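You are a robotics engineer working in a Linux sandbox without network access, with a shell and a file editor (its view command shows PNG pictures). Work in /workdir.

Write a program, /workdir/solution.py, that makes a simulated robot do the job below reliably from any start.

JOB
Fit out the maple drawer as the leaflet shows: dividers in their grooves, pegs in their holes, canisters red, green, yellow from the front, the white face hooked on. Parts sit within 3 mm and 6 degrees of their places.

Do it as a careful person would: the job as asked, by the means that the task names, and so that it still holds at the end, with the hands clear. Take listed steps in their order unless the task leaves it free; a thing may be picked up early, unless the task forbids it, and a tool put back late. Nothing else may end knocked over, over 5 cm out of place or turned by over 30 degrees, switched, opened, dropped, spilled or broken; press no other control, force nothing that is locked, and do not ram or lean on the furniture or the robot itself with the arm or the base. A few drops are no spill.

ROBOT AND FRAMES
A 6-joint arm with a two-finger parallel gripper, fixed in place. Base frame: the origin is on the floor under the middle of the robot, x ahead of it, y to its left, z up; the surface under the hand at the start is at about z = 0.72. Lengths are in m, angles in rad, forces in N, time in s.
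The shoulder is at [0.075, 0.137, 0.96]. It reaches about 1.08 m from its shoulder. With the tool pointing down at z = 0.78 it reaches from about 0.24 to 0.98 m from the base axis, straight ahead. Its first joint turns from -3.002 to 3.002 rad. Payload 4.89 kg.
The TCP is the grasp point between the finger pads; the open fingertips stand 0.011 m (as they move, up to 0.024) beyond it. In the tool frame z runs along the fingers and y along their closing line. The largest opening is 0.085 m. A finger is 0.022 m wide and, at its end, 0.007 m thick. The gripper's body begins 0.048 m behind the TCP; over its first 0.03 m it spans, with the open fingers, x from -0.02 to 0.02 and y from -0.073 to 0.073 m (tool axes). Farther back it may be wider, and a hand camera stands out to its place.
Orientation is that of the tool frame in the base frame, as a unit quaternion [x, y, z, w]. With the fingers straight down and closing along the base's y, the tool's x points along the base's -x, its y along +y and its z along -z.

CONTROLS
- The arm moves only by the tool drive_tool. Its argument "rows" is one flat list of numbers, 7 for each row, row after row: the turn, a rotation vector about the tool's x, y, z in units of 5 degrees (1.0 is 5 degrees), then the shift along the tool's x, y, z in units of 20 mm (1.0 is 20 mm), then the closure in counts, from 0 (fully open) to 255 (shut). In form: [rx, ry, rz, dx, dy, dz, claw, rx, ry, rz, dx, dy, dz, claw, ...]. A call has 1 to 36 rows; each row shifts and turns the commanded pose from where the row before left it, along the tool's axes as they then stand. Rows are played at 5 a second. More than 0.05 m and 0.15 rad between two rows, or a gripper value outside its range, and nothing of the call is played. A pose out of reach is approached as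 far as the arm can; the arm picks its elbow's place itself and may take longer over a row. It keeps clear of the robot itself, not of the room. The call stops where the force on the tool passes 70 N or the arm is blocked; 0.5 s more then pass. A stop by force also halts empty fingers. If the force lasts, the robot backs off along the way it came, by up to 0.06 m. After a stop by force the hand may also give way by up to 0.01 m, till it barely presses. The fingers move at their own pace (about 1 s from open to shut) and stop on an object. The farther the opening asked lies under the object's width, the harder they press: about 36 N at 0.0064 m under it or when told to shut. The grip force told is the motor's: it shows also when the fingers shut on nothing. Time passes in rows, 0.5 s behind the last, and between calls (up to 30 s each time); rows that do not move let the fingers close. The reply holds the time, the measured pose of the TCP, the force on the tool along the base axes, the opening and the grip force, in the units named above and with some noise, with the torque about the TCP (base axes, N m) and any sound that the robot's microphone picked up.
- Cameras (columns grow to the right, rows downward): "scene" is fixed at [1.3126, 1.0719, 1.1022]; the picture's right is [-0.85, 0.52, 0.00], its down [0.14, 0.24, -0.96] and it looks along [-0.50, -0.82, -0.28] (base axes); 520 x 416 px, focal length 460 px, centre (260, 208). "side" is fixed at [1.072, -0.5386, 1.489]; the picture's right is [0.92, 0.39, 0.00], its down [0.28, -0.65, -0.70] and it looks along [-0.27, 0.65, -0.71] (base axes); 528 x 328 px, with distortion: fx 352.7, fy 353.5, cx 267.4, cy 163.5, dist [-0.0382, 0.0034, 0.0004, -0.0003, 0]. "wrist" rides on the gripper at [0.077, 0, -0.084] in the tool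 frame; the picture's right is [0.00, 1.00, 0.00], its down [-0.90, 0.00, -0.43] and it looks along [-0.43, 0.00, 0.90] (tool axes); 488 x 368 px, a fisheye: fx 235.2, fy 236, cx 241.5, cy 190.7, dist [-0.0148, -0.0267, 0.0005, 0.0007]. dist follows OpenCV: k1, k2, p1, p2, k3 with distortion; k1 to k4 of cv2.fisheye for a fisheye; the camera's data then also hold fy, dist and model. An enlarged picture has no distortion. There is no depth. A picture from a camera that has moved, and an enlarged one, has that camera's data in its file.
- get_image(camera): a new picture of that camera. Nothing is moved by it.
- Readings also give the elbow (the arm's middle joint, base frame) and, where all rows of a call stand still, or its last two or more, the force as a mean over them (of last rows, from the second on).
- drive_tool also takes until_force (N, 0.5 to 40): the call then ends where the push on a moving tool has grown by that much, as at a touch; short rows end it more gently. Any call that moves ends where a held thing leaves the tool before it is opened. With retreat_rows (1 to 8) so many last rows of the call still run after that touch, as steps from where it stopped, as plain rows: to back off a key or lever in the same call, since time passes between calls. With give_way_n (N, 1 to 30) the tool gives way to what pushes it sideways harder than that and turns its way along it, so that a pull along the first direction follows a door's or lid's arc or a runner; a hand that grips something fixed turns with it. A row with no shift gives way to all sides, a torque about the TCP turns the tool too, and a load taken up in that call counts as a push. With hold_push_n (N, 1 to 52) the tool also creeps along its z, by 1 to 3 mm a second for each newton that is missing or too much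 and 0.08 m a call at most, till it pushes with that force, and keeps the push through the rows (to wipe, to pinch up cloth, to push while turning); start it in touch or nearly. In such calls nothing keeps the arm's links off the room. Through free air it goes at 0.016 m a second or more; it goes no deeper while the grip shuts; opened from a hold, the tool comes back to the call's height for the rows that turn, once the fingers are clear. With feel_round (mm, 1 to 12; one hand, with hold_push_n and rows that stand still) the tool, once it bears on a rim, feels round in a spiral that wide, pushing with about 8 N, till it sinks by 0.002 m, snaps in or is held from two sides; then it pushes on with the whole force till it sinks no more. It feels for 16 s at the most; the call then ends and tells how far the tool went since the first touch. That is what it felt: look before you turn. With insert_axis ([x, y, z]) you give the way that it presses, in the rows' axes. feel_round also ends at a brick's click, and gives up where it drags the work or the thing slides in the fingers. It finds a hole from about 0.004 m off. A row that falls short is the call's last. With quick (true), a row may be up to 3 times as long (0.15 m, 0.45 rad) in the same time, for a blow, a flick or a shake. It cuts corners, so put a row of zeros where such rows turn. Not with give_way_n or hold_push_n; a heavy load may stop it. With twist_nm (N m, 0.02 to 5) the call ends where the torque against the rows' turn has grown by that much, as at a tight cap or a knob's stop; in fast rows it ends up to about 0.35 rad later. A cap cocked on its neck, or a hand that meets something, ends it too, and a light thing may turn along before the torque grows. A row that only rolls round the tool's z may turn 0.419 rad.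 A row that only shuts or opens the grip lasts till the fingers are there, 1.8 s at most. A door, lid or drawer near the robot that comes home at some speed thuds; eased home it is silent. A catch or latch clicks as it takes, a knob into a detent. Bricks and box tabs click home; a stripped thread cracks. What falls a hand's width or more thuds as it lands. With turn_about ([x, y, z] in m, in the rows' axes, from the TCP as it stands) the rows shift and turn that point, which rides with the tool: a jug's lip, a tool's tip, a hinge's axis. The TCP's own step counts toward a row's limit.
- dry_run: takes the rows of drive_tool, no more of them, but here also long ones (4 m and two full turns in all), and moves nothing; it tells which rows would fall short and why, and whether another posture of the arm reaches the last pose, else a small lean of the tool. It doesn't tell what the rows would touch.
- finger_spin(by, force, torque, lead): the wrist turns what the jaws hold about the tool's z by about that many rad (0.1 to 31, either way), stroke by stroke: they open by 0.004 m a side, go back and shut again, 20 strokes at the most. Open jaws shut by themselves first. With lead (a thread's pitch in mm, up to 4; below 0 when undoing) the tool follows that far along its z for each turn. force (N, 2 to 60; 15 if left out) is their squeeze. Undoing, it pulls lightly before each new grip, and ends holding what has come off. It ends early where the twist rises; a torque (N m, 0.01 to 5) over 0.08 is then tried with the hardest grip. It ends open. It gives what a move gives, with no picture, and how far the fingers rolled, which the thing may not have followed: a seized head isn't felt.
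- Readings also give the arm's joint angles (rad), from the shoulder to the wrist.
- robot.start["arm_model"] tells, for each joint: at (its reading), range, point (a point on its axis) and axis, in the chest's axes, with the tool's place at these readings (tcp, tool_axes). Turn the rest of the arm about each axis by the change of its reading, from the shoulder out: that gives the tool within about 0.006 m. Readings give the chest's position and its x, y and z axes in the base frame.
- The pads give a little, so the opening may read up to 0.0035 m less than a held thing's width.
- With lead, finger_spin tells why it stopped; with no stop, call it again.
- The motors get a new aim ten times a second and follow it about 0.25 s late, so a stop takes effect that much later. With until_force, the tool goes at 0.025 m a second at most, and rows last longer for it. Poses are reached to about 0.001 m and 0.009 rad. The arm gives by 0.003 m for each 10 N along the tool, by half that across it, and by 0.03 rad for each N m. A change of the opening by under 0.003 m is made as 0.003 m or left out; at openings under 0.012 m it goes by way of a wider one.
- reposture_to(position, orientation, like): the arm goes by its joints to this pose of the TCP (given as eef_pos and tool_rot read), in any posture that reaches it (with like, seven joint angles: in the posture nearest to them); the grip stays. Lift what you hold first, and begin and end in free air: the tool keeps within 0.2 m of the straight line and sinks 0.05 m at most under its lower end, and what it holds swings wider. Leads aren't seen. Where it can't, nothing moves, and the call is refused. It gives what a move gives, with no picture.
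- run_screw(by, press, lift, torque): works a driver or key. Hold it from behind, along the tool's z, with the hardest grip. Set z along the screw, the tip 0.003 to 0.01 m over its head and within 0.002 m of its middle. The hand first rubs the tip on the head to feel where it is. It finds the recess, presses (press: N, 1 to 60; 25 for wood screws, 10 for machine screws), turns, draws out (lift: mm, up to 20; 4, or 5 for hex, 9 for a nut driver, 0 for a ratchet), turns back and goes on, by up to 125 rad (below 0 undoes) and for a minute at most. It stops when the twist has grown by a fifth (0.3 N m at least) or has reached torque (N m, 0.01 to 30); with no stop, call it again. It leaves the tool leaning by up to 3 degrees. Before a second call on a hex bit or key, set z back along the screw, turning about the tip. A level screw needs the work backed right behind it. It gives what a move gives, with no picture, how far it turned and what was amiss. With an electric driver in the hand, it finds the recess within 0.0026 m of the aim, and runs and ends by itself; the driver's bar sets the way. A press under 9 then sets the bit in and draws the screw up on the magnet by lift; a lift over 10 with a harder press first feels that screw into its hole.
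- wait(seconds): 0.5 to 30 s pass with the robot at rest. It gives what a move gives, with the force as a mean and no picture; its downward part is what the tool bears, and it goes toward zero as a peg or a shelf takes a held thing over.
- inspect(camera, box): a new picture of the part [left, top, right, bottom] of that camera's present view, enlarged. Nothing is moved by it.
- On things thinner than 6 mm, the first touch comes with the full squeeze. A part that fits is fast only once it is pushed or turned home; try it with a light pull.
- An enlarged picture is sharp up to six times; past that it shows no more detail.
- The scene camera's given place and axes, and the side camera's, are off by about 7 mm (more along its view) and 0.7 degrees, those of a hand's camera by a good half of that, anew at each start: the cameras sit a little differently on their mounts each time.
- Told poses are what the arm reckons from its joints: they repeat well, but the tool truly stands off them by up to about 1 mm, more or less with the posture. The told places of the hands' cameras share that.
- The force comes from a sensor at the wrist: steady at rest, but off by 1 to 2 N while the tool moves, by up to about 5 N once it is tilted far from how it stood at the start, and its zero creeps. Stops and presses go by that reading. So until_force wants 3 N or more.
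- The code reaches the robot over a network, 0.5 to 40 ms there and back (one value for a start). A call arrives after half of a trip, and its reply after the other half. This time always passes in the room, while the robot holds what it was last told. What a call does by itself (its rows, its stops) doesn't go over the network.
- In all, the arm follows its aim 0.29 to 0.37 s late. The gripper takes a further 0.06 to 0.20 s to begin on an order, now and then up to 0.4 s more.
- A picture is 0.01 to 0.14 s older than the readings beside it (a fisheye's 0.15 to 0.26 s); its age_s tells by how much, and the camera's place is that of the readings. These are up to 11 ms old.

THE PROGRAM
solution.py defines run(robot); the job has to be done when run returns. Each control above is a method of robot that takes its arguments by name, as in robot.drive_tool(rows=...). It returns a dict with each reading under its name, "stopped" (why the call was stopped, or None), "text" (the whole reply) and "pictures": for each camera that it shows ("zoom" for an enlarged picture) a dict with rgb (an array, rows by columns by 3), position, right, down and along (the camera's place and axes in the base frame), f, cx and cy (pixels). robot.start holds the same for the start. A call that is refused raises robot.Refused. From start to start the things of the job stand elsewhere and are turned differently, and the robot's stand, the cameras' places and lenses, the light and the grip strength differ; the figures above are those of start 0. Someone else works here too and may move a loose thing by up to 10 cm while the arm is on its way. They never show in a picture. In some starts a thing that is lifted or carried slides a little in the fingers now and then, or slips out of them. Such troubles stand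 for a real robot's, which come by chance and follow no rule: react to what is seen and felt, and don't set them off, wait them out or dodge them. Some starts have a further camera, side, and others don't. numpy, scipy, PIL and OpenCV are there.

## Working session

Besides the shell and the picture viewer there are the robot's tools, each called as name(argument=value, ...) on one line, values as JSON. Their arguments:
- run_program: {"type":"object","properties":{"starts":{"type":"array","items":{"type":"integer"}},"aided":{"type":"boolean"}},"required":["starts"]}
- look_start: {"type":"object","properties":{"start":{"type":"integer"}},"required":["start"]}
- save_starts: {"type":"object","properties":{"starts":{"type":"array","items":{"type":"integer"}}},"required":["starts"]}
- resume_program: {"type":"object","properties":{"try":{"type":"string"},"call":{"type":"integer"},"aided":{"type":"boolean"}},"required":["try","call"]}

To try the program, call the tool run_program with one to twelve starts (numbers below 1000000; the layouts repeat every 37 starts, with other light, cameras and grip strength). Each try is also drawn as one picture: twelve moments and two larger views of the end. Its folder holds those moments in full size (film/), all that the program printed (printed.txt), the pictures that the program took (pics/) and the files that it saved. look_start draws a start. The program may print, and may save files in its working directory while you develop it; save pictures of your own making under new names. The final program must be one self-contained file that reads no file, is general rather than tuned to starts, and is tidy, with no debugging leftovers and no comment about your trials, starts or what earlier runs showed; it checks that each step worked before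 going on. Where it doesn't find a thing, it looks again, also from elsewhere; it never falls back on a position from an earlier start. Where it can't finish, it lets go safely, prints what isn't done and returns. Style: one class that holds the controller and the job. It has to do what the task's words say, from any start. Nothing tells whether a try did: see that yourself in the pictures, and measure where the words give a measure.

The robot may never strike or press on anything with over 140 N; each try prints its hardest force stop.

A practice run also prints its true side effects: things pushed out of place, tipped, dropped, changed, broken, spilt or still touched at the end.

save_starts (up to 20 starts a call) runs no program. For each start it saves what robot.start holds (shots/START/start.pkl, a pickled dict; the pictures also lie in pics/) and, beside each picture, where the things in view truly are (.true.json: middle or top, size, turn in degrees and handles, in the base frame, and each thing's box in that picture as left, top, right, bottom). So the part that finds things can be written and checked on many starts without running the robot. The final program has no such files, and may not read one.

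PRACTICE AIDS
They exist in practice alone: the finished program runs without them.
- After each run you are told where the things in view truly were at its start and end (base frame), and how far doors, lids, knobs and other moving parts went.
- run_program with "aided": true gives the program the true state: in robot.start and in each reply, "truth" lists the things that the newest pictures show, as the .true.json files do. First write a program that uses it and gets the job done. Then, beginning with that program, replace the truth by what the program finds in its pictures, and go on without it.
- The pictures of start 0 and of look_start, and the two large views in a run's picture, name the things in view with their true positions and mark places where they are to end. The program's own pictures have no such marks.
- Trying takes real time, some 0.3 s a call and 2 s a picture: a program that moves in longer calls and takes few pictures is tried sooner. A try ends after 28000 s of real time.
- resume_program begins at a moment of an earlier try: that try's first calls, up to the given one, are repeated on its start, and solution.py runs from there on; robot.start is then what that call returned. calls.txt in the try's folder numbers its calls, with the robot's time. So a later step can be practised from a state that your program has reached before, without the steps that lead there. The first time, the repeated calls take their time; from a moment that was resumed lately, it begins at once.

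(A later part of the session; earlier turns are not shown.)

```bash
cd /workdir && ls && wc -l src/*.py && cat src/a_geometry.py
```

```text
build.py
dev.py
devlib.py
efit.py
f2.py
f3.py
f4.py
fit_drawer.py
fit_rest.py
lib0.py
mont.py
ov.py
pics
plan1.py
reach.py
runs
shots
solution.py
src
start0
t1.py
t2.py
t3.py
t4.py
t5.py
tab.py
tab2.py
view
  505 src/a_geometry.py
  600 src/b_class.py
   57 src/z_dev.py
 1162 total
"""Fits out the maple drawer: dividers, pegs, canisters and the white face.

Lengths are in mm and angles in degrees, except where the robot is spoken to.
A pose is a 4 x 4 matrix. A thing's own frame lies in the middle of its foot,
with x along its length and z up.
"""
from itertools import product
from types import SimpleNamespace

import cv2
import numpy as np
from scipy.optimize import least_squares
from scipy.spatial.transform import Rotation

inv = np.linalg.inv

TABLE = 720.0
DOWN = np.diag([-1.0, 1.0, -1.0, 1.0])

# The drawer. Its x points to the front and its y to the peg board.
RIM, FLOOR, BOARD = 78.0, 8.0, 20.0
LONG_GROOVES = (-92.65, -26.55, 36.35)
SHORT_GROOVES = (-34.0, 34.0)
HOLES = tuple(product((-62.0, 0.0, 62.0), (123.0, 69.0)))
HOOKS = (-122.0, 122.0)
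CANISTER_PLACES = {"red": 66.0, "green": 0.0, "yellow": -66.0}


def frame(x=0.0, y=0.0, z=0.0, yaw=0.0, pitch=0.0, roll=0.0):
    pose = np.eye(4)
    pose[:3, :3] = Rotation.from_euler("ZYX", [yaw, pitch, roll], degrees=True).as_matrix()
    pose[:3, 3] = x, y, z
    return pose


def rigid(position, axes):
    pose = np.eye(4)
    pose[:3, :3] = Rotation.from_matrix(axes).as_matrix()
    pose[:3, 3] = position
    return pose


def twist(change):
    """The pose of a shift and a rotation vector in rad."""
    return rigid(change[:3], Rotation.from_rotvec(change[3:]).as_matrix())


def shifted(pose, x=0.0, y=0.0, z=0.0):
    """The pose moved along the base axes."""
    return frame(x, y, z) @ pose


def carried(pose, points):
    return np.asarray(points, float) @ pose[:3, :3].T + pose[:3, 3]


def heading(pose):
    return float(np.degrees(np.arctan2(pose[1, 0], pose[0, 0])))


def levelled(pose):
    return frame(*pose[:3, 3], yaw=heading(pose))


def apart(one, other):
    """Distance and angle between two poses."""
    turn = Rotation.from_matrix(one[:3, :3].T @ other[:3, :3]).magnitude()
    return float(np.linalg.norm(one[:3, 3] - other[:3, 3])), float(np.degrees(turn))


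def between(start, end, count):
    """So many evenly spaced poses after the start, the last of them the end."""
    turn = Rotation.from_matrix(start[:3, :3].T @ end[:3, :3]).as_rotvec()
    return [rigid((1 - share) * start[:3, 3] + share * end[:3, 3],
                  start[:3, :3] @ Rotation.from_rotvec(share * turn).as_matrix())
            for share in np.arange(1, count + 1) / count]


def ramp(value, low, high):
    return np.clip((value - low) / (high - low), 0.0, 1.0)


def chain(points, closed=False):
    points = [np.array(point, float) for point in points]
    return list(zip(points, points[1:] + points[:closed]))


def rectangle(x0, x1, y0, y1, z):
    return chain([(x0, y0, z), (x1, y0, z), (x1, y1, z), (x0, y1, z)], closed=True)


def ring(x, y, z, radius, count=12):
    return [(x + radius * np.cos(angle), y + radius * np.sin(angle), z)
            for angle in np.arange(count) * 2 * np.pi / count]


def lattice(*ranges):
    return list(product(*(np.linspace(*span) for span in ranges)))


def corners(box):
    return list(product(*zip(*box)))


def shape(colour, borders=(), creases=(), cloud=(), boxes=(), marks=None, patches=(), moat=()):
    """The model of a thing.

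    borders: edges that have the thing's colour to their left, seen from above.
    creases: edges about whose sides nothing is known.
    cloud:   points whose convex hull gives the silhouette.
    boxes:   solid parts, which hide what lies behind them.
    marks:   level edges by which it is searched for; the borders if left out.
    patches, moat: points that have its colour, and points that don't.
    """
    def array(items, *form):
        return np.array(list(items), float).reshape(-1, *form)

    return SimpleNamespace(
        colour=colour, borders=array(borders, 2, 3), creases=array(creases, 2, 3),
        cloud=array(cloud, 3), boxes=array(boxes, 2, 3),
        marks=array(borders if marks is None else marks, 2, 3),
        patches=array(patches, 3), moat=array(moat, 3))


def drawer_shape():
    half = 4.6

    def groove(at, wall, depth, along):
        ends = [(wall, at - along), (wall + depth, at - along), (wall + depth, at + along), (wall, at + along)]
        return [(x, y, RIM) for x, y in ends]

    back = [point for y in LONG_GROOVES[::-1] for point in groove(y, -100, -4, -half)]
    side = [(x, y, z) for at in SHORT_GROOVES for y, x, z in groove(at, -150, -4, half)]
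    front = [point for y in LONG_GROOVES for point in groove(y, 100, 4, half)]
    outer = [(112, -133), (112, -162), (-112, -162), (-112, 162), (112, 162), (112, 133), (100, 133),
             (100, 150), (-100, 150)]
    frame_top = [(x, y, RIM) for x, y in outer] + back + [(-100, -150, RIM)] + side
    frame_top += [(100, -150, RIM), (100, -133, RIM)]
    front_top = [(112, 111, RIM), (112, -111, RIM), (100, -111, RIM)] + front + [(100, 111, RIM)]
    holes = [edge for x, y in HOLES for edge in chain(ring(x, y, BOARD, 4.35)[::-1], closed=True)]
    creases = [((-100, 41.9, BOARD), (100, 41.9, BOARD))]
    for sign in (-half, half):
        creases += [((x, y + sign, RIM), (x, y + sign, FLOOR)) for x in (-100, 100) for y in LONG_GROOVES]
        creases += [((x + sign, -150, RIM), (x + sign, -150, FLOOR)) for x in SHORT_GROOVES]
    boxes = [((-112, -162, 0), (-104, 162, RIM)), ((104, -111, 0), (112, 111, RIM)),
             ((104, -162, 0), (112, 162, RIM - 6)), ((-112, -162, 0), (112, -154, RIM)),
             ((-112, 150, 0), (112, 162, RIM)), ((-112, 41.9, 0), (112, 162, BOARD))]
    cuts = [-150] + [y + sign for y in LONG_GROOVES for sign in (-half, half)] + [150]
    for low, high in zip(cuts[::2], cuts[1::2]):
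        boxes += [((-112, low, 0), (-100, high, RIM)), ((100, max(low, -111), 0), (112, min(high, 111), RIM))]
    cuts = [-112] + [x + sign for x in SHORT_GROOVES for sign in (-half, half)] + [112]
    boxes += [((low, -162, 0), (high, -150, RIM)) for low, high in zip(cuts[::2], cuts[1::2])]
    rim = rectangle(-112, 112, -162, 162, RIM) + rectangle(-100, 100, -150, 150, RIM)
    return shape("maple", borders=chain(frame_top[::-1], True) + chain(front_top[::-1], True) + holes,
                 creases=creases, boxes=boxes, marks=rim + holes,
                 patches=lattice((-106, 106, 2), (-156, 156, 9), (RIM, RIM, 1)))


def divider_shape(length, notches=()):
    box = ((-length / 2, -4, 0), (length / 2, 4, 45))
    cuts = [((x + side, -4, 45), (x + side, 4, 45)) for x in notches for side in (-4.6, 4.6)]
    ends = [((x, -4, 45), (x, 4, 45)) for x in (-length / 2, length / 2)]
    return shape("walnut", creases=cuts + ends, cloud=corners(box), boxes=[box],
                 marks=rectangle(-length / 2, length / 2, -4, 4, 45),
                 patches=lattice((4 - length / 2, length / 2 - 4, 12), (0, 0, 1), (45, 45, 1)),
                 moat=lattice((-length / 2 - 8, length / 2 + 8, 2), (-2, 2, 2), (45, 45, 1)))


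def peg_shape():
    top = ring(0, 0, 66, 6.6, 16)
    return shape("walnut", creases=chain(top, closed=True), boxes=[((-4, -4, 11), (4, 4, 65))],
                 cloud=ring(0, 0, 11.2, 7.9, 32) + ring(0, 0, 63, 7.9, 32) + ring(0, 0, 66, 6.6, 32),
                 marks=chain(ring(0, 0, 66, 7.0, 12), closed=True),
                 patches=ring(0, 0, 66, 4, 4) + [(0, 0, 30), (0, 0, 48)])


def canister_shape(colour):
    radius = 5.7
    ball = [point for lift in (-90, -60, -30, 0, 30, 60, 90)
            for point in ring(0, 0, radius * np.sin(np.radians(lift)), radius * np.cos(np.radians(lift)))]
    core = corners(((radius - 32, radius - 26, radius), (32 - radius, 26 - radius, 68 - radius)))
    return shape(colour, cloud=[np.add(a, b) for a in core for b in ball],
                 boxes=[((-30, -24, 2), (30, 24, 66))], marks=rectangle(-31, 31, -25, 25, 67),
                 patches=lattice((-27, 27, 3), (-21, 21, 3), (68, 68, 1)) + lattice((-24, 24, 2), (-18, 18, 2), (8, 8, 1)))


def face_shape():
    """The hooks are on its -y side."""
    board = ((-170, -9, 0), (170, 9, 90))
    hooks = [edge for x in HOOKS
             for edge in chain([(x - 10, -9, 72.5), (x - 10, -25.5, 72.5), (x + 10, -25.5, 72.5), (x + 10, -9, 72.5)])]
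    top = rectangle(-170, 170, -9, 9, 90)
    return shape("white", creases=top + hooks, cloud=corners(board), boxes=[board], marks=top + hooks,
                 patches=lattice((-165, 165, 12), (-5, 5, 2), (90, 90, 1)),
                 moat=lattice((-178, 178, 2), (-5, 5, 3), (90, 90, 1)))


def leaflet_shape():
    """It leans back to its -x side and is wide along its y."""
    panel = [(-56.5, -210, 263), (96.5, -210, 2), (96.5, 210, 2), (-56.5, 210, 263)]
    return shape("white", borders=chain(panel, closed=True), marks=[panel[1:3], panel[::3]],
                 patches=[(x, y, z) for x, z in ((-52, 258), (92, 8)) for y in np.linspace(-203, 203, 8)],
                 moat=[(x, y, z) for x, z in ((-52, 258), (92, 8)) for y in (-220, 220)])


def joined(members, *extra_marks):
    """One model to search for, of several (shape, pose) that stand together."""
    return shape(members[0][0].colour,
                 marks=[edge for model, pose in members for edge in carried(pose, model.marks)] + list(extra_marks),
                 patches=[point for model, pose in members for point in carried(pose, model.patches)],
                 moat=[point for model, pose in members for point in carried(pose, model.moat)])


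def hand_boxes(opening):
    """The gripper's solid parts in the tool frame."""
    tip, inner = fingertip(opening), opening / 2
    boxes = [((-22, -75, -100), (22, 75, -44))]
    for near, far in (((-12, inner - 1.0, tip - 39), (12, inner + 17, tip + 1)),
                      ((-21, min(inner - 2.5, 20), -60), (21, 75, tip - 33))):
        boxes += [(near, far), ((near[0], -far[1], near[2]), (far[0], -near[1], far[2]))]
    return np.array(boxes, float)


def fingertip(opening):
    """How far the fingertips stand beyond the TCP."""
    return float(np.interp(opening, (16, 35, 52, 64, 85), (24, 23, 20.4, 17.6, 10.5)))


def hidden(eye, points, boxes):
    """Which of the points lie behind one of the boxes."""
    rays = (points - eye)[:, None]
    rays = np.where(abs(rays) < 1e-9, 1e-9, rays)
    one, other = (boxes[:, 0] + 0.2 - eye) / rays, (boxes[:, 1] - 0.2 - eye) / rays
    enter, leave = np.minimum(one, other).max(2), np.maximum(one, other).min(2)
    return ((enter < leave) & (enter < 1) & (leave > 0)).any(1)


def pixels(view, points):
    """Where points of the camera's frame show in its picture."""
    return points[..., :2] / np.maximum(points[..., 2:], 1.0) * view.focal + view.centre


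def sample(image, places):
    places = places.astype(np.float32)
    return cv2.remap(image, places[..., 0], places[..., 1], cv2.INTER_LINEAR, borderMode=cv2.BORDER_REPLICATE)


def likeness(colour, rgb):
    """A measure that is higher on a thing of that colour than on what is round it."""
    red, green, blue = np.moveaxis(rgb + 4.0, -1, 0)
    if colour in ("walnut", "red"):
        return (red - green) / (red + green)
    if colour == "green":
        return (green - red) / (red + green)
    if colour == "yellow":
        return (green - blue) / (green + blue)
    return np.log(blue if colour == "white" else red + green) / 2


def coloured(colour, rgb):
    """How well each pixel has that colour, from 0 to 1."""
    warm, yellow = likeness("red", rgb), likeness("yellow", rgb)
    if colour == "walnut":
        return ramp(warm, 0.10, 0.17) * ramp(warm, 0.5, 0.4)
    if colour == "red":
        return ramp(warm, 0.30, 0.45)
    if colour == "green":
        return ramp(warm, -0.12, -0.22)
    if colour == "yellow":
        return ramp(yellow, 0.20, 0.32) * ramp(warm, 0.26, 0.18)
    bright = rgb.sum(-1) / np.median(rgb.sum(-1))
    if colour == "maple":
        return ramp(yellow, 0.02, 0.06) * ramp(bright, 0.9, 1.2)
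    return ramp(abs(warm) + abs(yellow), 0.18, 0.10) * ramp(bright, 1.1, 1.4)


def scan(view, model, around, reach, turns, count=3):
    """The likeliest poses of an upright thing within reach of a pose, best first.

    The picture is redrawn from above at each height of the model; the model is
    then laid over it at every place and turn, first coarsely and then finely.
    """
    step, stride, bins = 1.25, 3, 8
    spacing = max(3.0, np.linalg.norm(np.diff(model.marks, axis=1), axis=2).sum() / 150)
    points, normals = [], []
    for start, end in model.marks:
        length = np.linalg.norm(end - start)
        number = max(round(length / spacing), 3 if length > 6 else 1)
        points += [start + (end - start) * (k + 0.5) / number for k in range(number)]
        normals += [np.arctan2(*(end - start)[1::-1]) + np.pi / 2] * number
    groups = [np.array(points), model.patches, model.moat]
    radius = max(np.hypot(*group[:, :2].T).max() for group in groups if len(group))
    span, rim = int(reach / step), int(radius / step) + 2 * stride + 2
    axis = np.arange(-span - rim, span + rim + 1) * step
    to_camera, centre = inv(view.camera), around[:3, 3]
    tone = coloured(model.colour, view.image).astype(np.float32)
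    layers = {}
    for height in np.unique(np.concatenate(groups)[:, 2]):
        grid = np.stack(np.broadcast_arrays(axis[None], axis[:, None], height), -1) + centre
        places = pixels(view, carried(to_camera, grid))
        seen = ((places > 2) & (places < np.array(view.image.shape[1::-1]) - 3)).all(-1)
        layers[height, "tone"] = [sample(tone, places) * seen] * 2
        if height in groups[0][:, 2]:
            flat = cv2.GaussianBlur(np.log(sample(view.image, places) + 12.0), (0, 0), 0.7)
            across, along = (cv2.Sobel(flat, cv2.CV_32F, *order) / 8 for order in ((1, 0), (0, 1)))
            total = (across ** 2 + along ** 2).sum(-1) + 1e-9
            for k in range(bins):
                energy = ((across * np.cos(k * np.pi / bins) + along * np.sin(k * np.pi / bins)) ** 2).sum(-1)
                edge = (np.tanh(np.sqrt(energy) / 0.08) * (energy / total) ** 4 * seen).astype(np.float32)
                layers[height, k] = [edge, cv2.dilate(edge, np.ones((stride, stride), np.uint8))]

    def scores(yaw, column, row, half, pace):
        turned, means = frame(yaw=yaw), []
        kinds = np.round((np.array(normals) + np.radians(yaw)) * bins / np.pi).astype(int) % bins
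        for group, keys in zip(groups, (kinds, ["tone"] * len(groups[1]), ["tone"] * len(groups[2]))):
            total = 0.0
            for (x, y, _), height, key in zip(np.round(carried(turned, group) / step).astype(int), group[:, 2], keys):
                x, y = x + column + span + rim, y + row + span + rim
                total = total + layers[height, key][pace > 1][y - half:y + half + 1:pace, x - half:x + half + 1:pace]
            means.append(total / max(len(group), 1))
        return means[0] * (0.15 + 0.85 * means[1]) * (1 - 0.4 * means[2])

    pitch = min(np.degrees(stride * step / radius), 8.0)
    yaws = heading(around) + np.linspace(-turns, turns, 2 * int(np.ceil(turns / pitch)) + 1)
    coarse = np.array([scores(yaw, 0, 0, span, stride) for yaw in yaws])
    found = []
    for _ in range(count):
        k, row, column = np.unravel_index(coarse.argmax(), coarse.shape)
        others = abs((yaws - yaws[k] + 180) % 360 - 180) < 30
        coarse[others, max(row - 3, 0):row + 4, max(column - 3, 0):column + 4] = 0
        row, column = row * stride - span, column * stride - span
        near = yaws[k] + np.linspace(-pitch, pitch, 7 if turns else 1) * bool(turns)
        fine = np.array([scores(yaw, column, row, stride + 1, 1) for yaw in near])
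        k, down, right = np.unravel_index(fine.argmax(), fine.shape)
        offset = (np.array([column + right, row + down]) - stride - 1) * step
        found.append((float(fine.max()), frame(*(centre[:2] + offset), centre[2], near[k])))
    return sorted(found, key=lambda item: -item[0])


def match(view, model, pose, reach, blockers):
    """Looks for a model's edges in a picture, within reach of where the pose puts them."""
    placed = inv(view.camera) @ pose
    outline = np.zeros((0, 2, 3))
    if len(model.cloud):
        flat = pixels(view, carried(placed, model.cloud)).astype(np.float32)
        hull = model.cloud[cv2.convexHull(flat, clockwise=True, returnPoints=False)[:, 0]]
        outline = np.stack([hull, np.roll(hull, -1, 0)], 1)
    edges = np.concatenate([outline, model.borders, model.creases])
    sided = np.arange(len(edges)) < len(outline) + len(model.borders)
    lengths = np.linalg.norm(np.diff(pixels(view, carried(placed, edges)), axis=1)[:, 0], axis=1)
    counts = np.clip(np.round(lengths / 5), 1, 120).astype(int)
    owner = np.repeat(np.arange(len(edges)), counts)
    shares = np.concatenate([(np.arange(count) + 0.5) / count for count in counts])
    run = edges[owner, 1] - edges[owner, 0]
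    points = edges[owner, 0] + shares[:, None] * run
    seen = carried(placed, points)
    places = pixels(view, seen)
    tangents = pixels(view, carried(placed, points + 1e-3 * run)) - places
    tangents /= np.linalg.norm(tangents, axis=1, keepdims=True) + 1e-12
    keep = (places > 4).all(1) & (places < np.array(view.image.shape[1::-1]) - 5).all(1) & (seen[:, 2] > 20)
    for boxes, where in [(model.boxes, pose), (hand_boxes(view.opening), view.tool), *blockers]:
        local = inv(where)
        keep[keep] = ~hidden(carried(local, view.camera[:3, 3]), carried(local @ pose, points[keep]), boxes)
    if not keep.any():
        return None
    owner, points, seen, places, tangents = (item[keep] for item in (owner, points, seen, places, tangents))
    normals = np.stack([-tangents[:, 1], tangents[:, 0]], 1)
    scale = view.focal / seen[:, 2]
    width = np.maximum(reach * scale, 1.75)
    steps = np.arange(-int(2 * width.max()) - 5, int(2 * width.max()) + 6) * 0.5
    profile = sum(sample(view.image, (places + side * tangents)[:, None] + steps[:, None] * normals[:, None])
                  for side in (-1.2, 0, 1.2)) / 3
    slope = np.linalg.norm(profile[:, 5:-3] - profile[:, 3:-5], axis=2) / (profile[:, 4:-4].mean(2) / 200 + 0.4)
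    like = likeness(model.colour, profile)
    fitting = np.where(sided[owner, None], 0.1 + 0.9 * ramp(like[:, :-8] - like[:, 8:], 0.0, 0.03), 1.0)
    steps = steps[4:-4]
    peaks = (slope[:, 1:-1] >= slope[:, :-2]) & (slope[:, 1:-1] >= slope[:, 2:]) & (abs(steps[1:-1]) <= width[:, None])
    strength = (slope * fitting)[:, 1:-1] * peaks
    best = (np.sqrt(strength) * np.exp(-0.3 * (steps[1:-1] / width[:, None]) ** 2)).argmax(1)
    each = np.arange(len(best))
    before, top, after = (slope[each, best + k] for k in range(3))
    offsets = steps[best + 1] + 0.25 * np.clip((before - after) / np.minimum(before - 2 * top + after, -1e-6), -1, 1)
    pull = scale[:, None] * np.c_[normals, -(normals * seen[:, :2]).sum(1) / seen[:, 2]]
    return SimpleNamespace(
        points=points, seen=seen, places=places, pull=pull, offsets=offsets, width=width, scale=scale,
        trust=ramp(strength[each, best], 3.0, 15.0), sided=sided[owner],
        share=np.minimum(lengths[owner] / 5, 1.0) / np.sqrt(np.maximum(np.bincount(owner)[owner], 4) / 4))


def fit(views, model, pose, spread, reaches=(4, 2, 1, 0.5, 0.5), blockers=(), pivot=None, lens_spread=None):
    """Refines a pose till the model's edges lie on those of the pictures.

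    spread tells how far it may be off (mm and degrees), in the pivot's frame.
    With lens_spread, the error of the camera's mount is found with it.
    """
    pivot = pose if pivot is None else pivot
    spread = np.r_[spread, (0,) * 6 if lens_spread is None else lens_spread] * np.tile([1, 1, 1] + [np.pi / 180] * 3, 2)
    stiffness = 1 / np.maximum(spread, 1e-7) ** 2
    change, start, quality, found = np.zeros(12), inv(pivot) @ pose, 0.0, []
    for reach in reaches:
        pose, rows, found = pivot @ twist(change[:6]) @ start, [], []
        for view in views:
            view = SimpleNamespace(**{**vars(view), "camera": view.camera @ twist(change[6:])})
            hits = match(view, model, pose, reach, blockers)
            if hits is not None:
                pull = hits.pull @ (inv(view.camera) @ pivot)[:3, :3]
                lever = carried(inv(pivot) @ pose, hits.points) - change[:3]
                rows.append(np.c_[pull, np.cross(lever, pull), -hits.pull, -np.cross(hits.seen, hits.pull)])
                found.append(hits)
        if not found:
            return SimpleNamespace(pose=pose, lens=np.eye(4), quality=0.0, hits=[])
        rows = np.concatenate(rows)
        offsets, width, scale, trust, share, sided = (
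            np.concatenate([getattr(hits, name) for hits in found])
            for name in ("offsets", "width", "scale", "trust", "share", "sided"))
        noise, step = np.hypot(0.4, 0.05 * scale), np.zeros(12)
        for slack in (1.0, 0.6, 0.4, 0.3, 0.25, 0.25):
            miss = offsets - rows @ step
            weights = trust * share / noise ** 2 / (1 + (miss / np.maximum(slack * width, noise)) ** 2) ** 2
            step = np.linalg.solve(rows.T @ (rows * weights[:, None]) + np.diag(stiffness),
                                   rows.T @ (weights * offsets) - stiffness * change)
        change += step
        close = abs(offsets - rows @ step) < np.maximum(1.0, 0.3 * scale)
        quality = float((close * trust)[sided].mean()) if sided.any() else 0.0
    return SimpleNamespace(pose=pivot @ twist(change[:6]) @ start, lens=twist(change[6:]), quality=quality, hits=found)


def slide(views, model, pose, axis, span, blockers=()):
    """Moves a long thing along one of its axes till its ends agree with the pictures too."""
    def support(offset):
        moved = pose @ frame(*(offset * np.eye(3)[axis]))
        found = [hits for view in views if (hits := match(view, model, moved, pace, blockers)) is not None]
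        score = sum((hits.trust * hits.share * np.exp(-(hits.offsets / hits.width) ** 2)).sum() for hits in found)
        return score / (sum(hits.share.sum() for hits in found) + 1.0) - 0.01 * abs(offset) / span

    pace = span / 12
    return pose @ frame(*(max(np.linspace(-span, span, 25), key=support) * np.eye(3)[axis]))


def beads(start, end, radius):
    """Spheres (x, y, z, radius) that fill a rod."""
    count = int(np.linalg.norm(np.subtract(end, start)) / (0.6 * radius)) + 2
    return np.c_[np.linspace(start, end, count), np.full(count, radius)]


def moved_beads(pose, spheres):
    return np.c_[carried(pose, spheres[:, :3]), spheres[:, 3]]


def hand_beads(opening):
    tip, side = fingertip(opening), opening / 2
    rods = [((0, 0, -65), (0, 0, -90), 24), ((0, 0, -120), (0, 0, -242), 42),
            ((80, 0, -101), (80, 0, -101), 21), ((-42, 0, -102), (-42, 0, -102), 24)]
    for sign in (-1, 1):
        rods += [((x, sign * (side + 6), tip - 6), (x, sign * (side + 6), tip - 40), 7) for x in (-5, 5)]
        rods += [((0, sign * (side + 12), tip - 52), (0, sign * 52, -80), 20)]
    return np.concatenate([beads(*rod) for rod in rods])


def box_beads(box):
    """Spheres that cover a box's faces."""
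    low, high = np.array(box, float)
    points = np.array(lattice(*((a, b, int((b - a) / 12) + 2) for a, b in zip(low, high))))
    points = points[((points == low) | (points == high)).any(1)]
    return np.c_[points, np.zeros(len(points))]


def arm_beads(base, tool):
    """Spheres that fill the arm's links with the tool at a pose; None if it can't get there."""
    upper, fore, offset, up = 425.0, 392.0, 133.5, np.array([0.0, 0.0, 1.0])
    wrist = tool[:3, 3] - 242 * tool[:3, 2] - base
    radius = np.hypot(*wrist[:2])
    if radius < offset + 40:
        return None
    swing = np.arctan2(wrist[1], wrist[0]) - np.arcsin(offset / radius)
    ahead, left = np.array([np.cos(swing), np.sin(swing), 0]), np.array([-np.sin(swing), np.cos(swing), 0])
    link = np.cross(tool[:3, 2], left)
    if np.linalg.norm(link) < 0.3:
        return None
    link /= np.linalg.norm(link)
    end = wrist - 100 * link - offset * left
    span = np.linalg.norm(end)
    if not 160 < span < upper + fore - 3 or link @ tool[:3, 0] > np.cos(np.radians(10)):
        return None
    rise = np.arctan2(end[2], end @ ahead) + np.arccos((upper ** 2 + span ** 2 - fore ** 2) / (2 * upper * span))
    elbow = upper * (np.cos(rise) * ahead + np.sin(rise) * up)
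    rods = [(138 * left, elbow + 138 * left, 52), (elbow + 150 * left, elbow, 60), (elbow, end, 42),
            (end - 15 * left, end + offset * left, 45), (end + offset * left, wrist, 45)]
    return np.concatenate([beads(base + start, base + stop, size) for start, stop, size in rods])


def gap(spheres, obstacles):
    """The least distance between spheres and (box, pose) pairs."""
    least = 1000.0
    for box, pose in obstacles:
        local = (spheres[:, :3] - pose[:3, 3]) @ pose[:3, :3]
        beyond = np.maximum(np.subtract(box[0], local), np.subtract(local, box[1]))
        distance = np.linalg.norm(np.maximum(beyond, 0), axis=1) + np.minimum(beyond.max(1), 0)
        least = min(least, (distance - spheres[:, 3]).min())
    return float(least)


def grip_at(x, z, tilt=0.0, yaw=0.0):
    """A tool pose in a thing's frame; a positive tilt leans the wrist to the camera's side."""
    return frame(yaw=yaw) @ frame(x, 0, z, pitch=-tilt) @ DOWN
```

```bash
cd /workdir && cat src/b_class.py | head -420
```

```text
class DrawerFitter:
    """The robot's controller and the job."""

    LEAFLET_BOXES = ((((-2, -210, 0), (3, 210, 303)), frame(94, 0, 0, pitch=-30.4)),
                     (((-96, -170, 0), (60, 170, 4)), frame()),
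                     (((-96, -115, 0), (-20, 115, 170)), frame()))
    DRAWER_BOXES = (((-112, -162, 0), (-100, 162, RIM)), ((100, -162, 0), (112, 162, RIM)),
                    ((-112, -162, 0), (112, -150, RIM)), ((-112, 150, 0), (112, 162, RIM)))
    RACK_BOX = ((-52, -96, 0), (52, 96, 20))
    BLOCK_BOX = ((-40, -78, 0), (40, 78, 16))
    REST_BOX = ((-120, -30, -6), (120, 36, 20))

    def __init__(self, robot):
        self.robot = robot
        start = robot.start
        self.read(start)
        self.claw = 0.0
        chest = rigid(1000 * np.array(start["chest position"]), np.array(start["chest axes"]).T)
        arm = start["arm_model"]
        self.base = carried(chest, 1000 * np.array(arm["point"][0]))
        self.fisheye = start["pictures"]["wrist"]
        tool = rigid(self.tool[:3, 3], chest[:3, :3] @ np.array(arm["tool_axes"]).T)
        self.mount = inv(tool) @ self.camera_pose(self.fisheye)
        self.lens = np.eye(4)
        self.drawer = self.leaflet = self.leaflet_home = None
        self.drawer_model, self.leaflet_model = drawer_shape(), leaflet_shape()
        self.holders = {}
        self.held = self.grasp = None
        self.list_parts()

    def list_parts(self):
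        """The parts in the leaflet's order. A place is a pose in the drawer; a slot, one in a holder."""
        def part(name, kind, model, size, place, slot=None):
            body = ((-size[0] / 2, -size[1] / 2, 0), (size[0] / 2, size[1] / 2, size[2]))
            return SimpleNamespace(name=name, kind=kind, model=model, size=size, body=body, place=place,
                                   slot=slot, pose=None, done=False)

        def divider(name, length, notches, place, slot):
            return part(name, "divider", divider_shape(length, notches), (length, 8, 45), place,
                        frame(0, 80 - 40 * slot, 6))

        self.dividers = [
            divider("long notched divider", 207, SHORT_GROOVES, frame(0, LONG_GROOVES[0], FLOOR), 1),
            divider("first plain divider", 207, (), frame(0, LONG_GROOVES[1], FLOOR), 0),
            divider("second plain divider", 207, (), frame(0, LONG_GROOVES[2], FLOOR), 2),
            divider("back short divider", 122, (), frame(SHORT_GROOVES[0], -92.45, FLOOR, 90), 3),
            divider("front short divider", 122, (), frame(SHORT_GROOVES[1], -92.45, FLOOR, 90), 4)]
        slots = [frame(x, y, 5.2) for x, y in product((-24, 24), (55, 0, -55))]
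        self.pegs = [part(f"peg {number}", "peg", peg_shape(), (16, 16, 66), frame(x, y, BOARD - 11), slot)
                     for number, ((x, y), slot) in enumerate(zip(HOLES[::-1], slots), 1)]
        self.canisters = [part(f"{colour} canister", "canister", canister_shape(colour), (64, 52, 68),
                               frame(x, sum(LONG_GROOVES[1:]) / 2, FLOOR))
                          for colour, x in CANISTER_PLACES.items()]
        self.face = part("white face", "face", face_shape(), (340, 18, 90), frame(121.3, 0, 2.5, -90))
        self.parts = self.dividers + self.pegs + self.canisters + [self.face]

    # ---------------------------------------------------------------- moving

    def read(self, reply):
        self.tool = rigid(1000 * np.array(reply["eef_pos"]), Rotation.from_quat(reply["tool_rot"]).as_matrix())
        self.force = np.array(reply.get("mean force", reply["contact_force"]))
        self.torque = np.array(reply["torque"])
        self.opening = 1000 * reply["gripper_width"]
        self.stopped = reply["stopped"]

    def play(self, rows, **options):
        """Plays rows. Tells whether they ran to their end, and raises if the held thing is gone."""
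        for first in range(0, len(rows), 36):
            flat = [float(value) for row in rows[first:first + 36] for value in row]
            self.read(self.robot.drive_tool(rows=flat, **options))
            if self.held and ("left the tool" in (self.stopped or "") or self.opening < 4):
                raise RuntimeError(f"the {self.held.name} slipped out of the fingers")
            if self.stopped:
                return False
        return True

    def drive(self, poses, pace=42.0, still=0, **options):
        """Moves through the poses in straight lines, by at most pace mm a row."""
        rows, last = [], self.tool
        for pose in poses:
            distance, angle = apart(last, pose)
            for step in between(last, pose, max(1, int(np.ceil(max(distance / pace, angle / 7.5))))):
                change, last = inv(last) @ step, step
                turn = Rotation.from_matrix(change[:3, :3]).as_rotvec(degrees=True)
                rows.append([*turn / 5, *change[:3, 3] / 20, self.claw])
        return self.play(rows + [[0] * 6 + [self.claw]] * still, **options)

    def aim_fingers(self, opening):
        self.claw = float(np.clip((85.3 - opening) / 0.335, 0, 255))

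    def set_fingers(self, opening):
        self.aim_fingers(opening)
        self.play([[0] * 6 + [self.claw]])

    def obstacles(self):
        """All that is known to stand on the table, as (box, pose)."""
        found = [(((-2000, -2000, -100), (2000, 2000, 0)), frame(z=TABLE)), *self.holders.values()]
        found += [(part.body, part.pose) for part in self.parts if part.pose is not None and part is not self.held]
        if self.drawer is not None:
            found += [(box, self.drawer) for box in self.DRAWER_BOXES]
        return found + self.leaflet_obstacles()

    def leaflet_obstacles(self):
        if self.leaflet is None:
            return []
        return [(box, self.leaflet @ pose) for box, pose in self.LEAFLET_BOXES]

    def hand(self, opening=None):
        """The hand and what it holds, as spheres in the tool frame."""
        if self.held:
            return np.r_[hand_beads(self.opening + 4), moved_beads(inv(self.grasp), box_beads(self.held.body))]
        aimed = 85.3 - 0.335 * self.claw
        return np.r_[hand_beads(aimed), hand_beads(self.opening)] if opening is None else hand_beads(opening)

    def room(self, tool, hand, obstacles):
        """How much room the hand and the arm have at a pose, in mm; far below zero out of reach."""
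        arm = arm_beads(self.base, tool)
        if arm is None:
            return -1000.0
        return min(gap(arm, self.leaflet_obstacles()) - 8, gap(moved_beads(tool, hand), obstacles))

    def within_reach(self, pose):
        """The pose, drawn toward the robot as far as the arm needs it."""
        inward = np.r_[self.base[:2] - pose[:2, 3], 0]
        for distance in range(0, 400, 10):
            nearer = shifted(pose, *distance * inward / np.linalg.norm(inward))
            arm = arm_beads(self.base, nearer)
            if arm is not None and gap(arm, self.leaflet_obstacles()) > 25:
                return nearer
        return pose

    def route(self, start, goal):
        """Poses that lead from start to goal, clear of everything."""
        hand, obstacles = self.hand(), self.obstacles()
        needed = min(10.0, self.room(start, hand, obstacles) - 1, self.room(goal, hand, obstacles) - 1)

        def raised(pose, height):
            return self.within_reach(shifted(pose, z=max(height - pose[2, 3], 0)))

        def is_clear(poses):
            for one, other in zip([start] + poses, poses):
                distance, angle = apart(one, other)
                steps = between(one, other, int(max(distance / 12, angle / 4)) + 1)
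                if any(self.room(step, hand, obstacles) < needed for step in steps):
                    return False
            return True

        def options():
            yield [goal]
            lowest = min(start[2, 3], goal[2, 3])
            for height in lowest + np.array([25, 55, 90, 130, 190, 280]):
                first, last = raised(start, height), raised(goal, height)
                yield from ([first, goal], [last, goal], [first, last, goal])
            hub = frame(*(start if self.drawer is None else self.drawer)[:2, 3]) @ DOWN
            for height in (930, 1000, 1100):
                yield [raised(start, height), raised(hub, height), raised(goal, height), goal]

        if arm_beads(self.base, goal) is not None:
            needed = max(needed, -5.0)
            for poses in options():
                if is_clear(poses):
                    return poses
        raise RuntimeError("there is no clear way for the arm")

    def travel(self, goal, then=(), still=2):
        if not self.drive(self.route(self.tool, goal) + list(then), still=still):
            raise RuntimeError(f"the arm was stopped on its way ({self.stopped})")

    # --------------------------------------------------------------- looking

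    @staticmethod
    def camera_pose(picture):
        axes = np.column_stack([picture["right"], picture["down"], picture["along"]])
        return rigid(1000 * np.array(picture["position"]), axes)

    def look(self, points):
        """An enlarged picture from the wrist that takes in these points."""
        eye = self.fisheye
        centre, size = np.array([eye["cx"], eye["cy"]]), np.array(eye["rgb"].shape[1::-1])
        angles = np.linspace(1e-6, 1.4, 300)
        radii = eye["f"] * angles * (1 + eye["dist"][0] * angles ** 2 + eye["dist"][1] * angles ** 4)

        def bent(flat, source, target):
            length = np.linalg.norm(flat, axis=1, keepdims=True) + 1e-9
            return flat / length * np.interp(length, source, target)

        seen = carried(inv(self.tool @ self.mount @ self.lens), points)
        flat = np.clip(seen[:, :2] / np.maximum(seen[:, 2:], 10), -1.5, 1.5)
        low, high = flat.min(0), flat.max(0)
        wanted = bent(np.array(corners((low, high))), np.tan(angles), radii) + centre
        first, last = np.sort(wanted, 0)[1:3]
        for margin in range(0, 200, 3):
            box = np.array([np.clip(first - margin, 0, size - 24), np.clip(last + margin, 24, size)]).round()
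            shown = bent(np.array(corners(box)) - centre, radii, np.tan(angles))
            middle, half = (shown.min(0) + shown.max(0)) / 2, np.ptp(shown, axis=0).max() / 2
            if (box[1] - box[0] >= 24).all() and (middle - half <= low).all() and (middle + half >= high).all():
                break
        picture = self.robot.inspect(camera="wrist", box=[int(side) for side in box.ravel()])["pictures"]["zoom"]
        told = self.camera_pose(picture)
        self.tool = told @ inv(self.mount)
        return SimpleNamespace(
            image=cv2.GaussianBlur(picture["rgb"].astype(np.float32), (0, 0), 0.6), focal=picture["f"],
            centre=np.array([picture["cx"], picture["cy"]]) - 0.5, told=told, camera=told @ self.lens,
            tool=self.tool, opening=self.opening)

    def look_round(self, pose, x, y, z):
        """A picture of a box that stands on this pose."""
        return self.look(carried(pose, corners(((-x, -y, 0), (x, y, z)))))

    def view_from(self, target, distance, yaw=0.0, tilt=0.0):
        """Takes the camera to that distance from a point, with the open fingers out of the way."""
        eye = self.mount[:3, 3] + distance * np.array([-np.sin(0.22), 0, np.cos(0.22)])
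        turned = frame(yaw=yaw, pitch=-tilt) @ DOWN
        self.aim_fingers(85)
        self.travel(self.within_reach(shifted(turned, *(np.asarray(target) - carried(turned, eye)))))

    def blockers(self, seen):
        """What may hide parts of the thing that is looked at."""
        found = [(part.model.boxes, self.pose_of(part)) for part in self.parts
                 if part is not seen and (part.done or part is self.held)]
        return found if seen is None else found + [(self.drawer_model.boxes, self.drawer)]

    def pose_of(self, part):
        return self.tool @ inv(self.grasp) if part is self.held else part.pose

    # ------------------------------------------------------------- the survey

    def survey(self):
        """Finds the drawer and the leaflet, and with the drawer, how the camera sits on the wrist."""
        self.drive([shifted(self.tool, z=max(0, TABLE + 460 - self.tool[2, 3]))])
        for x, y in ((640, 150), (640, -150), (560, 400), (480, 100)):
            self.travel(frame(x, y, TABLE + 540, pitch=12) @ DOWN)
            below = frame(x + 110, y, TABLE)
            view = self.look_round(below, 300, 330, 0)
            score, pose = scan(view, self.drawer_model, below, 240, 180)[0]
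            found = fit([view], self.drawer_model, pose, (10, 10, 10, 0.5, 0.5, 2), reaches=(6, 4, 2, 1))
            if found.quality > 0.65:
                break
        else:
            raise RuntimeError("the drawer was not found")
        self.drawer = frame(*pose[:2, 3], TABLE, heading(found.pose))
        views = [self.look_round(self.drawer, 130, 180, RIM)]
        overview = self.look(carried(self.drawer, corners(((-480, -330, 0), (-200, 300, 0))) + corners(((-440, -330, 265), (-330, 300, 265)))))
        self.find_leaflet([overview])
        middle, ahead = carried(self.drawer, (0, 0, RIM)), heading(self.drawer)
        for distance, yaw, tilt in ((250, 80, -6), (230, 0, -14), (250, -80, -6)):
            self.view_from(middle, distance, ahead + yaw, tilt)
            views.append(self.look_round(self.drawer, 116, 166, RIM))
        self.calibrate(views)
        overview.camera = overview.told @ self.lens
        self.find_leaflet([overview])
        self.leaflet_home = self.leaflet

    def calibrate(self, views):
        marks, seen = np.array(corners(((-100, -150, BOARD), (100, 150, RIM)))), []
        for view in views:
            pose = scan(view, self.drawer_model, self.drawer, 25, 3, count=1)[0][1]
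            found = fit([view], self.drawer_model, pose, (8, 8, 8, 1, 1, 1), reaches=(8, 5, 3, 1.5, 0.7))
            if found.quality > 0.6:
                seen.append((view, carried(inv(view.camera) @ found.pose, marks)))
        if len(seen) < 3:
            raise RuntimeError("the drawer was not seen clearly")

        def misses(values):
            drawer = carried(self.drawer @ frame(*values[:2], yaw=values[2]), marks)
            errors = [carried(view.told @ twist(values[3:]), points) - drawer for view, points in seen]
            return np.r_[np.ravel(errors), values[3:] / np.repeat([4, 0.007], 3)]

        values = least_squares(misses, np.zeros(9), x_scale=[1] * 6 + [0.002] * 3).x
        for view in views:
            view.camera = view.told @ twist(values[3:])
        found = fit([view for view, _ in seen], self.drawer_model, self.drawer @ frame(*values[:2], yaw=values[2]),
                    (3, 3, 0.3, 0.03, 0.03, 0.5), reaches=(2, 1, 0.5, 0.5), lens_spread=(2, 2, 2, 0.2, 0.2, 0.2))
        if found.quality < 0.6:
            raise RuntimeError("the views of the drawer don't agree")
        self.drawer, self.lens = found.pose, twist(values[3:]) @ found.lens

    def find_leaflet(self, views):
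        around = self.drawer @ frame(-330, -10) if self.leaflet is None else self.leaflet
        options = []
        for _, pose in scan(views[0], self.leaflet_model, around, 170 if self.leaflet is None else 110, 25):
            spread = (10, 10, 0.3, 0.05, 0.05, 3)
            pose = fit(views, self.leaflet_model, pose, spread, reaches=(8, 4)).pose
            pose = slide(views, self.leaflet_model, pose, 1, 90)
            options.append(fit(views, self.leaflet_model, pose, spread, reaches=(8, 4, 2)))
        best = max(options, key=lambda found: found.quality)
        self.leaflet = levelled(best.pose)
        return best.quality

    # ------------------------------------------------------ finding the parts

    def search(self, model, around, reach, turns, judge):
        """Looks for a thing near a pose, from one place after another, till judge accepts a find."""
        bearing = np.degrees(np.arctan2(*(around[:3, 3] - self.base)[1::-1]))
        for distance, yaw, x, y in ((330, 0, 0, 0), (280, 50, 30, 60), (280, -50, -30, -60), (420, 0, -80, 0)):
            self.view_from(carried(around, (x, y, 60)), distance, bearing + yaw)
            view = self.look_round(around, reach + 60, reach + 60, 0)
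            found = judge(view, scan(view, model, around, reach, turns))
            if found is not None:
                return found
        return None

    def find_in_holder(self, part):
        """Finds the rack or the block by the parts that still stand in it."""
        parts = [other for other in self.parts if other.kind == part.kind and other.slot is not None]
        box = self.RACK_BOX if part.kind == "divider" else self.BLOCK_BOX
        (x0, y0, _), (x1, y1, top) = box
        edges = rectangle(x0, x1, y0, y1, top) if part.kind == "peg" else []
        model = joined([(other.model, other.slot) for other in parts], *edges)
        known = self.holders.get(part.kind)
        around = known[1] if known else self.drawer @ frame(40 if part.kind == "divider" else -150, -350)
        pose = self.search(model, around, 130, 90, lambda _, found: found[0][1] if found[0][0] > 0.25 else None)
        if pose is None:
            raise RuntimeError(f"the {part.name} was not found")
        self.holders[part.kind] = box, pose
        for other in parts:
            other.pose = pose @ other.slot

    def measure(self, view, part, pose, spread=(5, 5, 0.2, 0.05, 0.05, 4)):
        """Fits a part that stands about at that pose."""
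        blockers = self.blockers(part)
        if part.kind in ("divider", "face"):
            pose = fit([view], part.model, pose, spread, reaches=(3, 1.5), blockers=blockers).pose
            pose = slide([view], part.model, pose, 0, 20, blockers)
        return fit([view], part.model, pose, spread, reaches=(3, 2, 1, 0.5), blockers=blockers)

    def find_loose(self, part):
        """Finds a canister or the face, and notes where the others of them stand."""
        def best_in(view, thing, found):
            if found[0][0] < 0.2:
                return None
            fits = [(score, self.measure(view, thing, pose)) for score, pose in found]
            score, best = max(fits, key=lambda item: item[0] * item[1].quality)
            return best.pose if best.quality > 0.45 else None

        def stand(thing):
            return shifted(around, z=6 if thing is self.face else 0)

        def judge(view, found):
            for other in self.canisters + [self.face]:
                if other is not part and not other.done:
                    pose = best_in(view, other, scan(view, other.model, stand(other), 230, 90))
                    self.note(other, other.pose if pose is None else pose)
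            if found[0][0] < 0.2:
                return None
            near = self.look_round(found[0][1], part.size[0] / 2 + 25, part.size[1] / 2 + 35, part.size[2])
            return best_in(near, part, scan(near, part.model, found[0][1], 25, 180 if part is self.face else 90))

        around = self.drawer @ frame(-40, 330)
        pose = self.search(part.model, stand(part), 230, 90, judge)
        if pose is None:
            raise RuntimeError(f"the {part.name} was not found")
        self.note(part, pose)

    def note(self, part, pose):
        part.pose = None if pose is None else levelled(pose)
        if part is self.face and pose is not None:
            self.holders["face"] = self.REST_BOX, part.pose

    def locate(self, part):
        if part.slot is not None:
            self.find_in_holder(part)
        else:
            self.find_loose(part)

    # ------------------------------------------------------- taking them up

    def grips(self, part):
        """Ways to hold a part for putting it in: (cost, tool pose in its frame, opening)."""
        top = part.size[2]
        if part.kind == "divider":
            offsets = (0, -14) if len(part.model.creases) > 2 else (0, -15, -30) if part.size[0] > 200 else (-27,)
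            return [(tilt - x / 10, grip_at(x - 12 * np.sin(np.radians(tilt)), top + 4, tilt), 24)
                    for x in offsets for tilt in (0, 5, 10, 15)]
        if part.kind == "peg":
            return [(abs(yaw) / 30, grip_at(0, top + 1, 0, yaw - heading(part.pose)), 32)
                    for yaw in (0, 30, -30, 60, -60)]
        if part.kind == "face":
            return [(tilt, grip_at(0, top + 7, tilt), 40) for tilt in (0, 5, 10)]
        return [(abs(tilt) + abs((heading(part.pose) + yaw + 180) % 360 - 180) / 30,
                 grip_at(-12 * np.sin(np.radians(tilt)), top + 3.5, tilt, yaw), 72)
                for yaw in (0, 180) for tilt in (0, 10, -10, 20, -20, 30, -30)]

    def hover_over(self, part, grip):
        """From where the fingers go down to a grip."""
        return shifted(part.pose @ grip @ frame(z=-30), z=16)

    def choose(self, part, grips, placed):
        """The cheapest grip that leaves room where the part is taken, and if placed, where it goes."""
        obstacles = [item for item in self.obstacles() if item[1] is not part.pose]
        best = None
        for cost, grip, opening in sorted(grips, key=lambda option: option[0]):
            if best and cost > best[0]:
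                break
            hand, tool = hand_beads(opening), part.pose @ grip
            poses = [tool, shifted(tool, z=12), self.hover_over(part, grip)]
            if min(self.room(pose, hand, obstacles) for pose in poses) < 2:
                continue
            if placed and self.placing(part, grip) is None:
                continue
            cost += max(0, 35 - gap(arm_beads(self.base, tool), self.leaflet_obstacles())) / 2
            if best is None or cost < best[0]:
                best = cost, grip, opening
        return best and best[1:]

    def take(self, part, grips, placed=True):
        """Looks at a part from just above it and takes it. Tells whether it was where it was thought."""
        for _ in range(3):
            choice = self.choose(part, grips(part), placed)
            if choice is None:
                raise RuntimeError(f"there is no room to grip the {part.name}")
            grip, opening = choice
            self.aim_fingers(opening)
            self.travel(self.hover_over(part, grip))
            view = self.look_round(part.pose, part.size[0] / 2 + 14, part.size[1] / 2 + 14, part.size[2])
            guess = scan(view, part.model, part.pose, 10, 0 if part.kind == "peg" else 5, count=1)[0][1]
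            found = self.measure(view, part, guess)
            if found.quality < 0.5:
```

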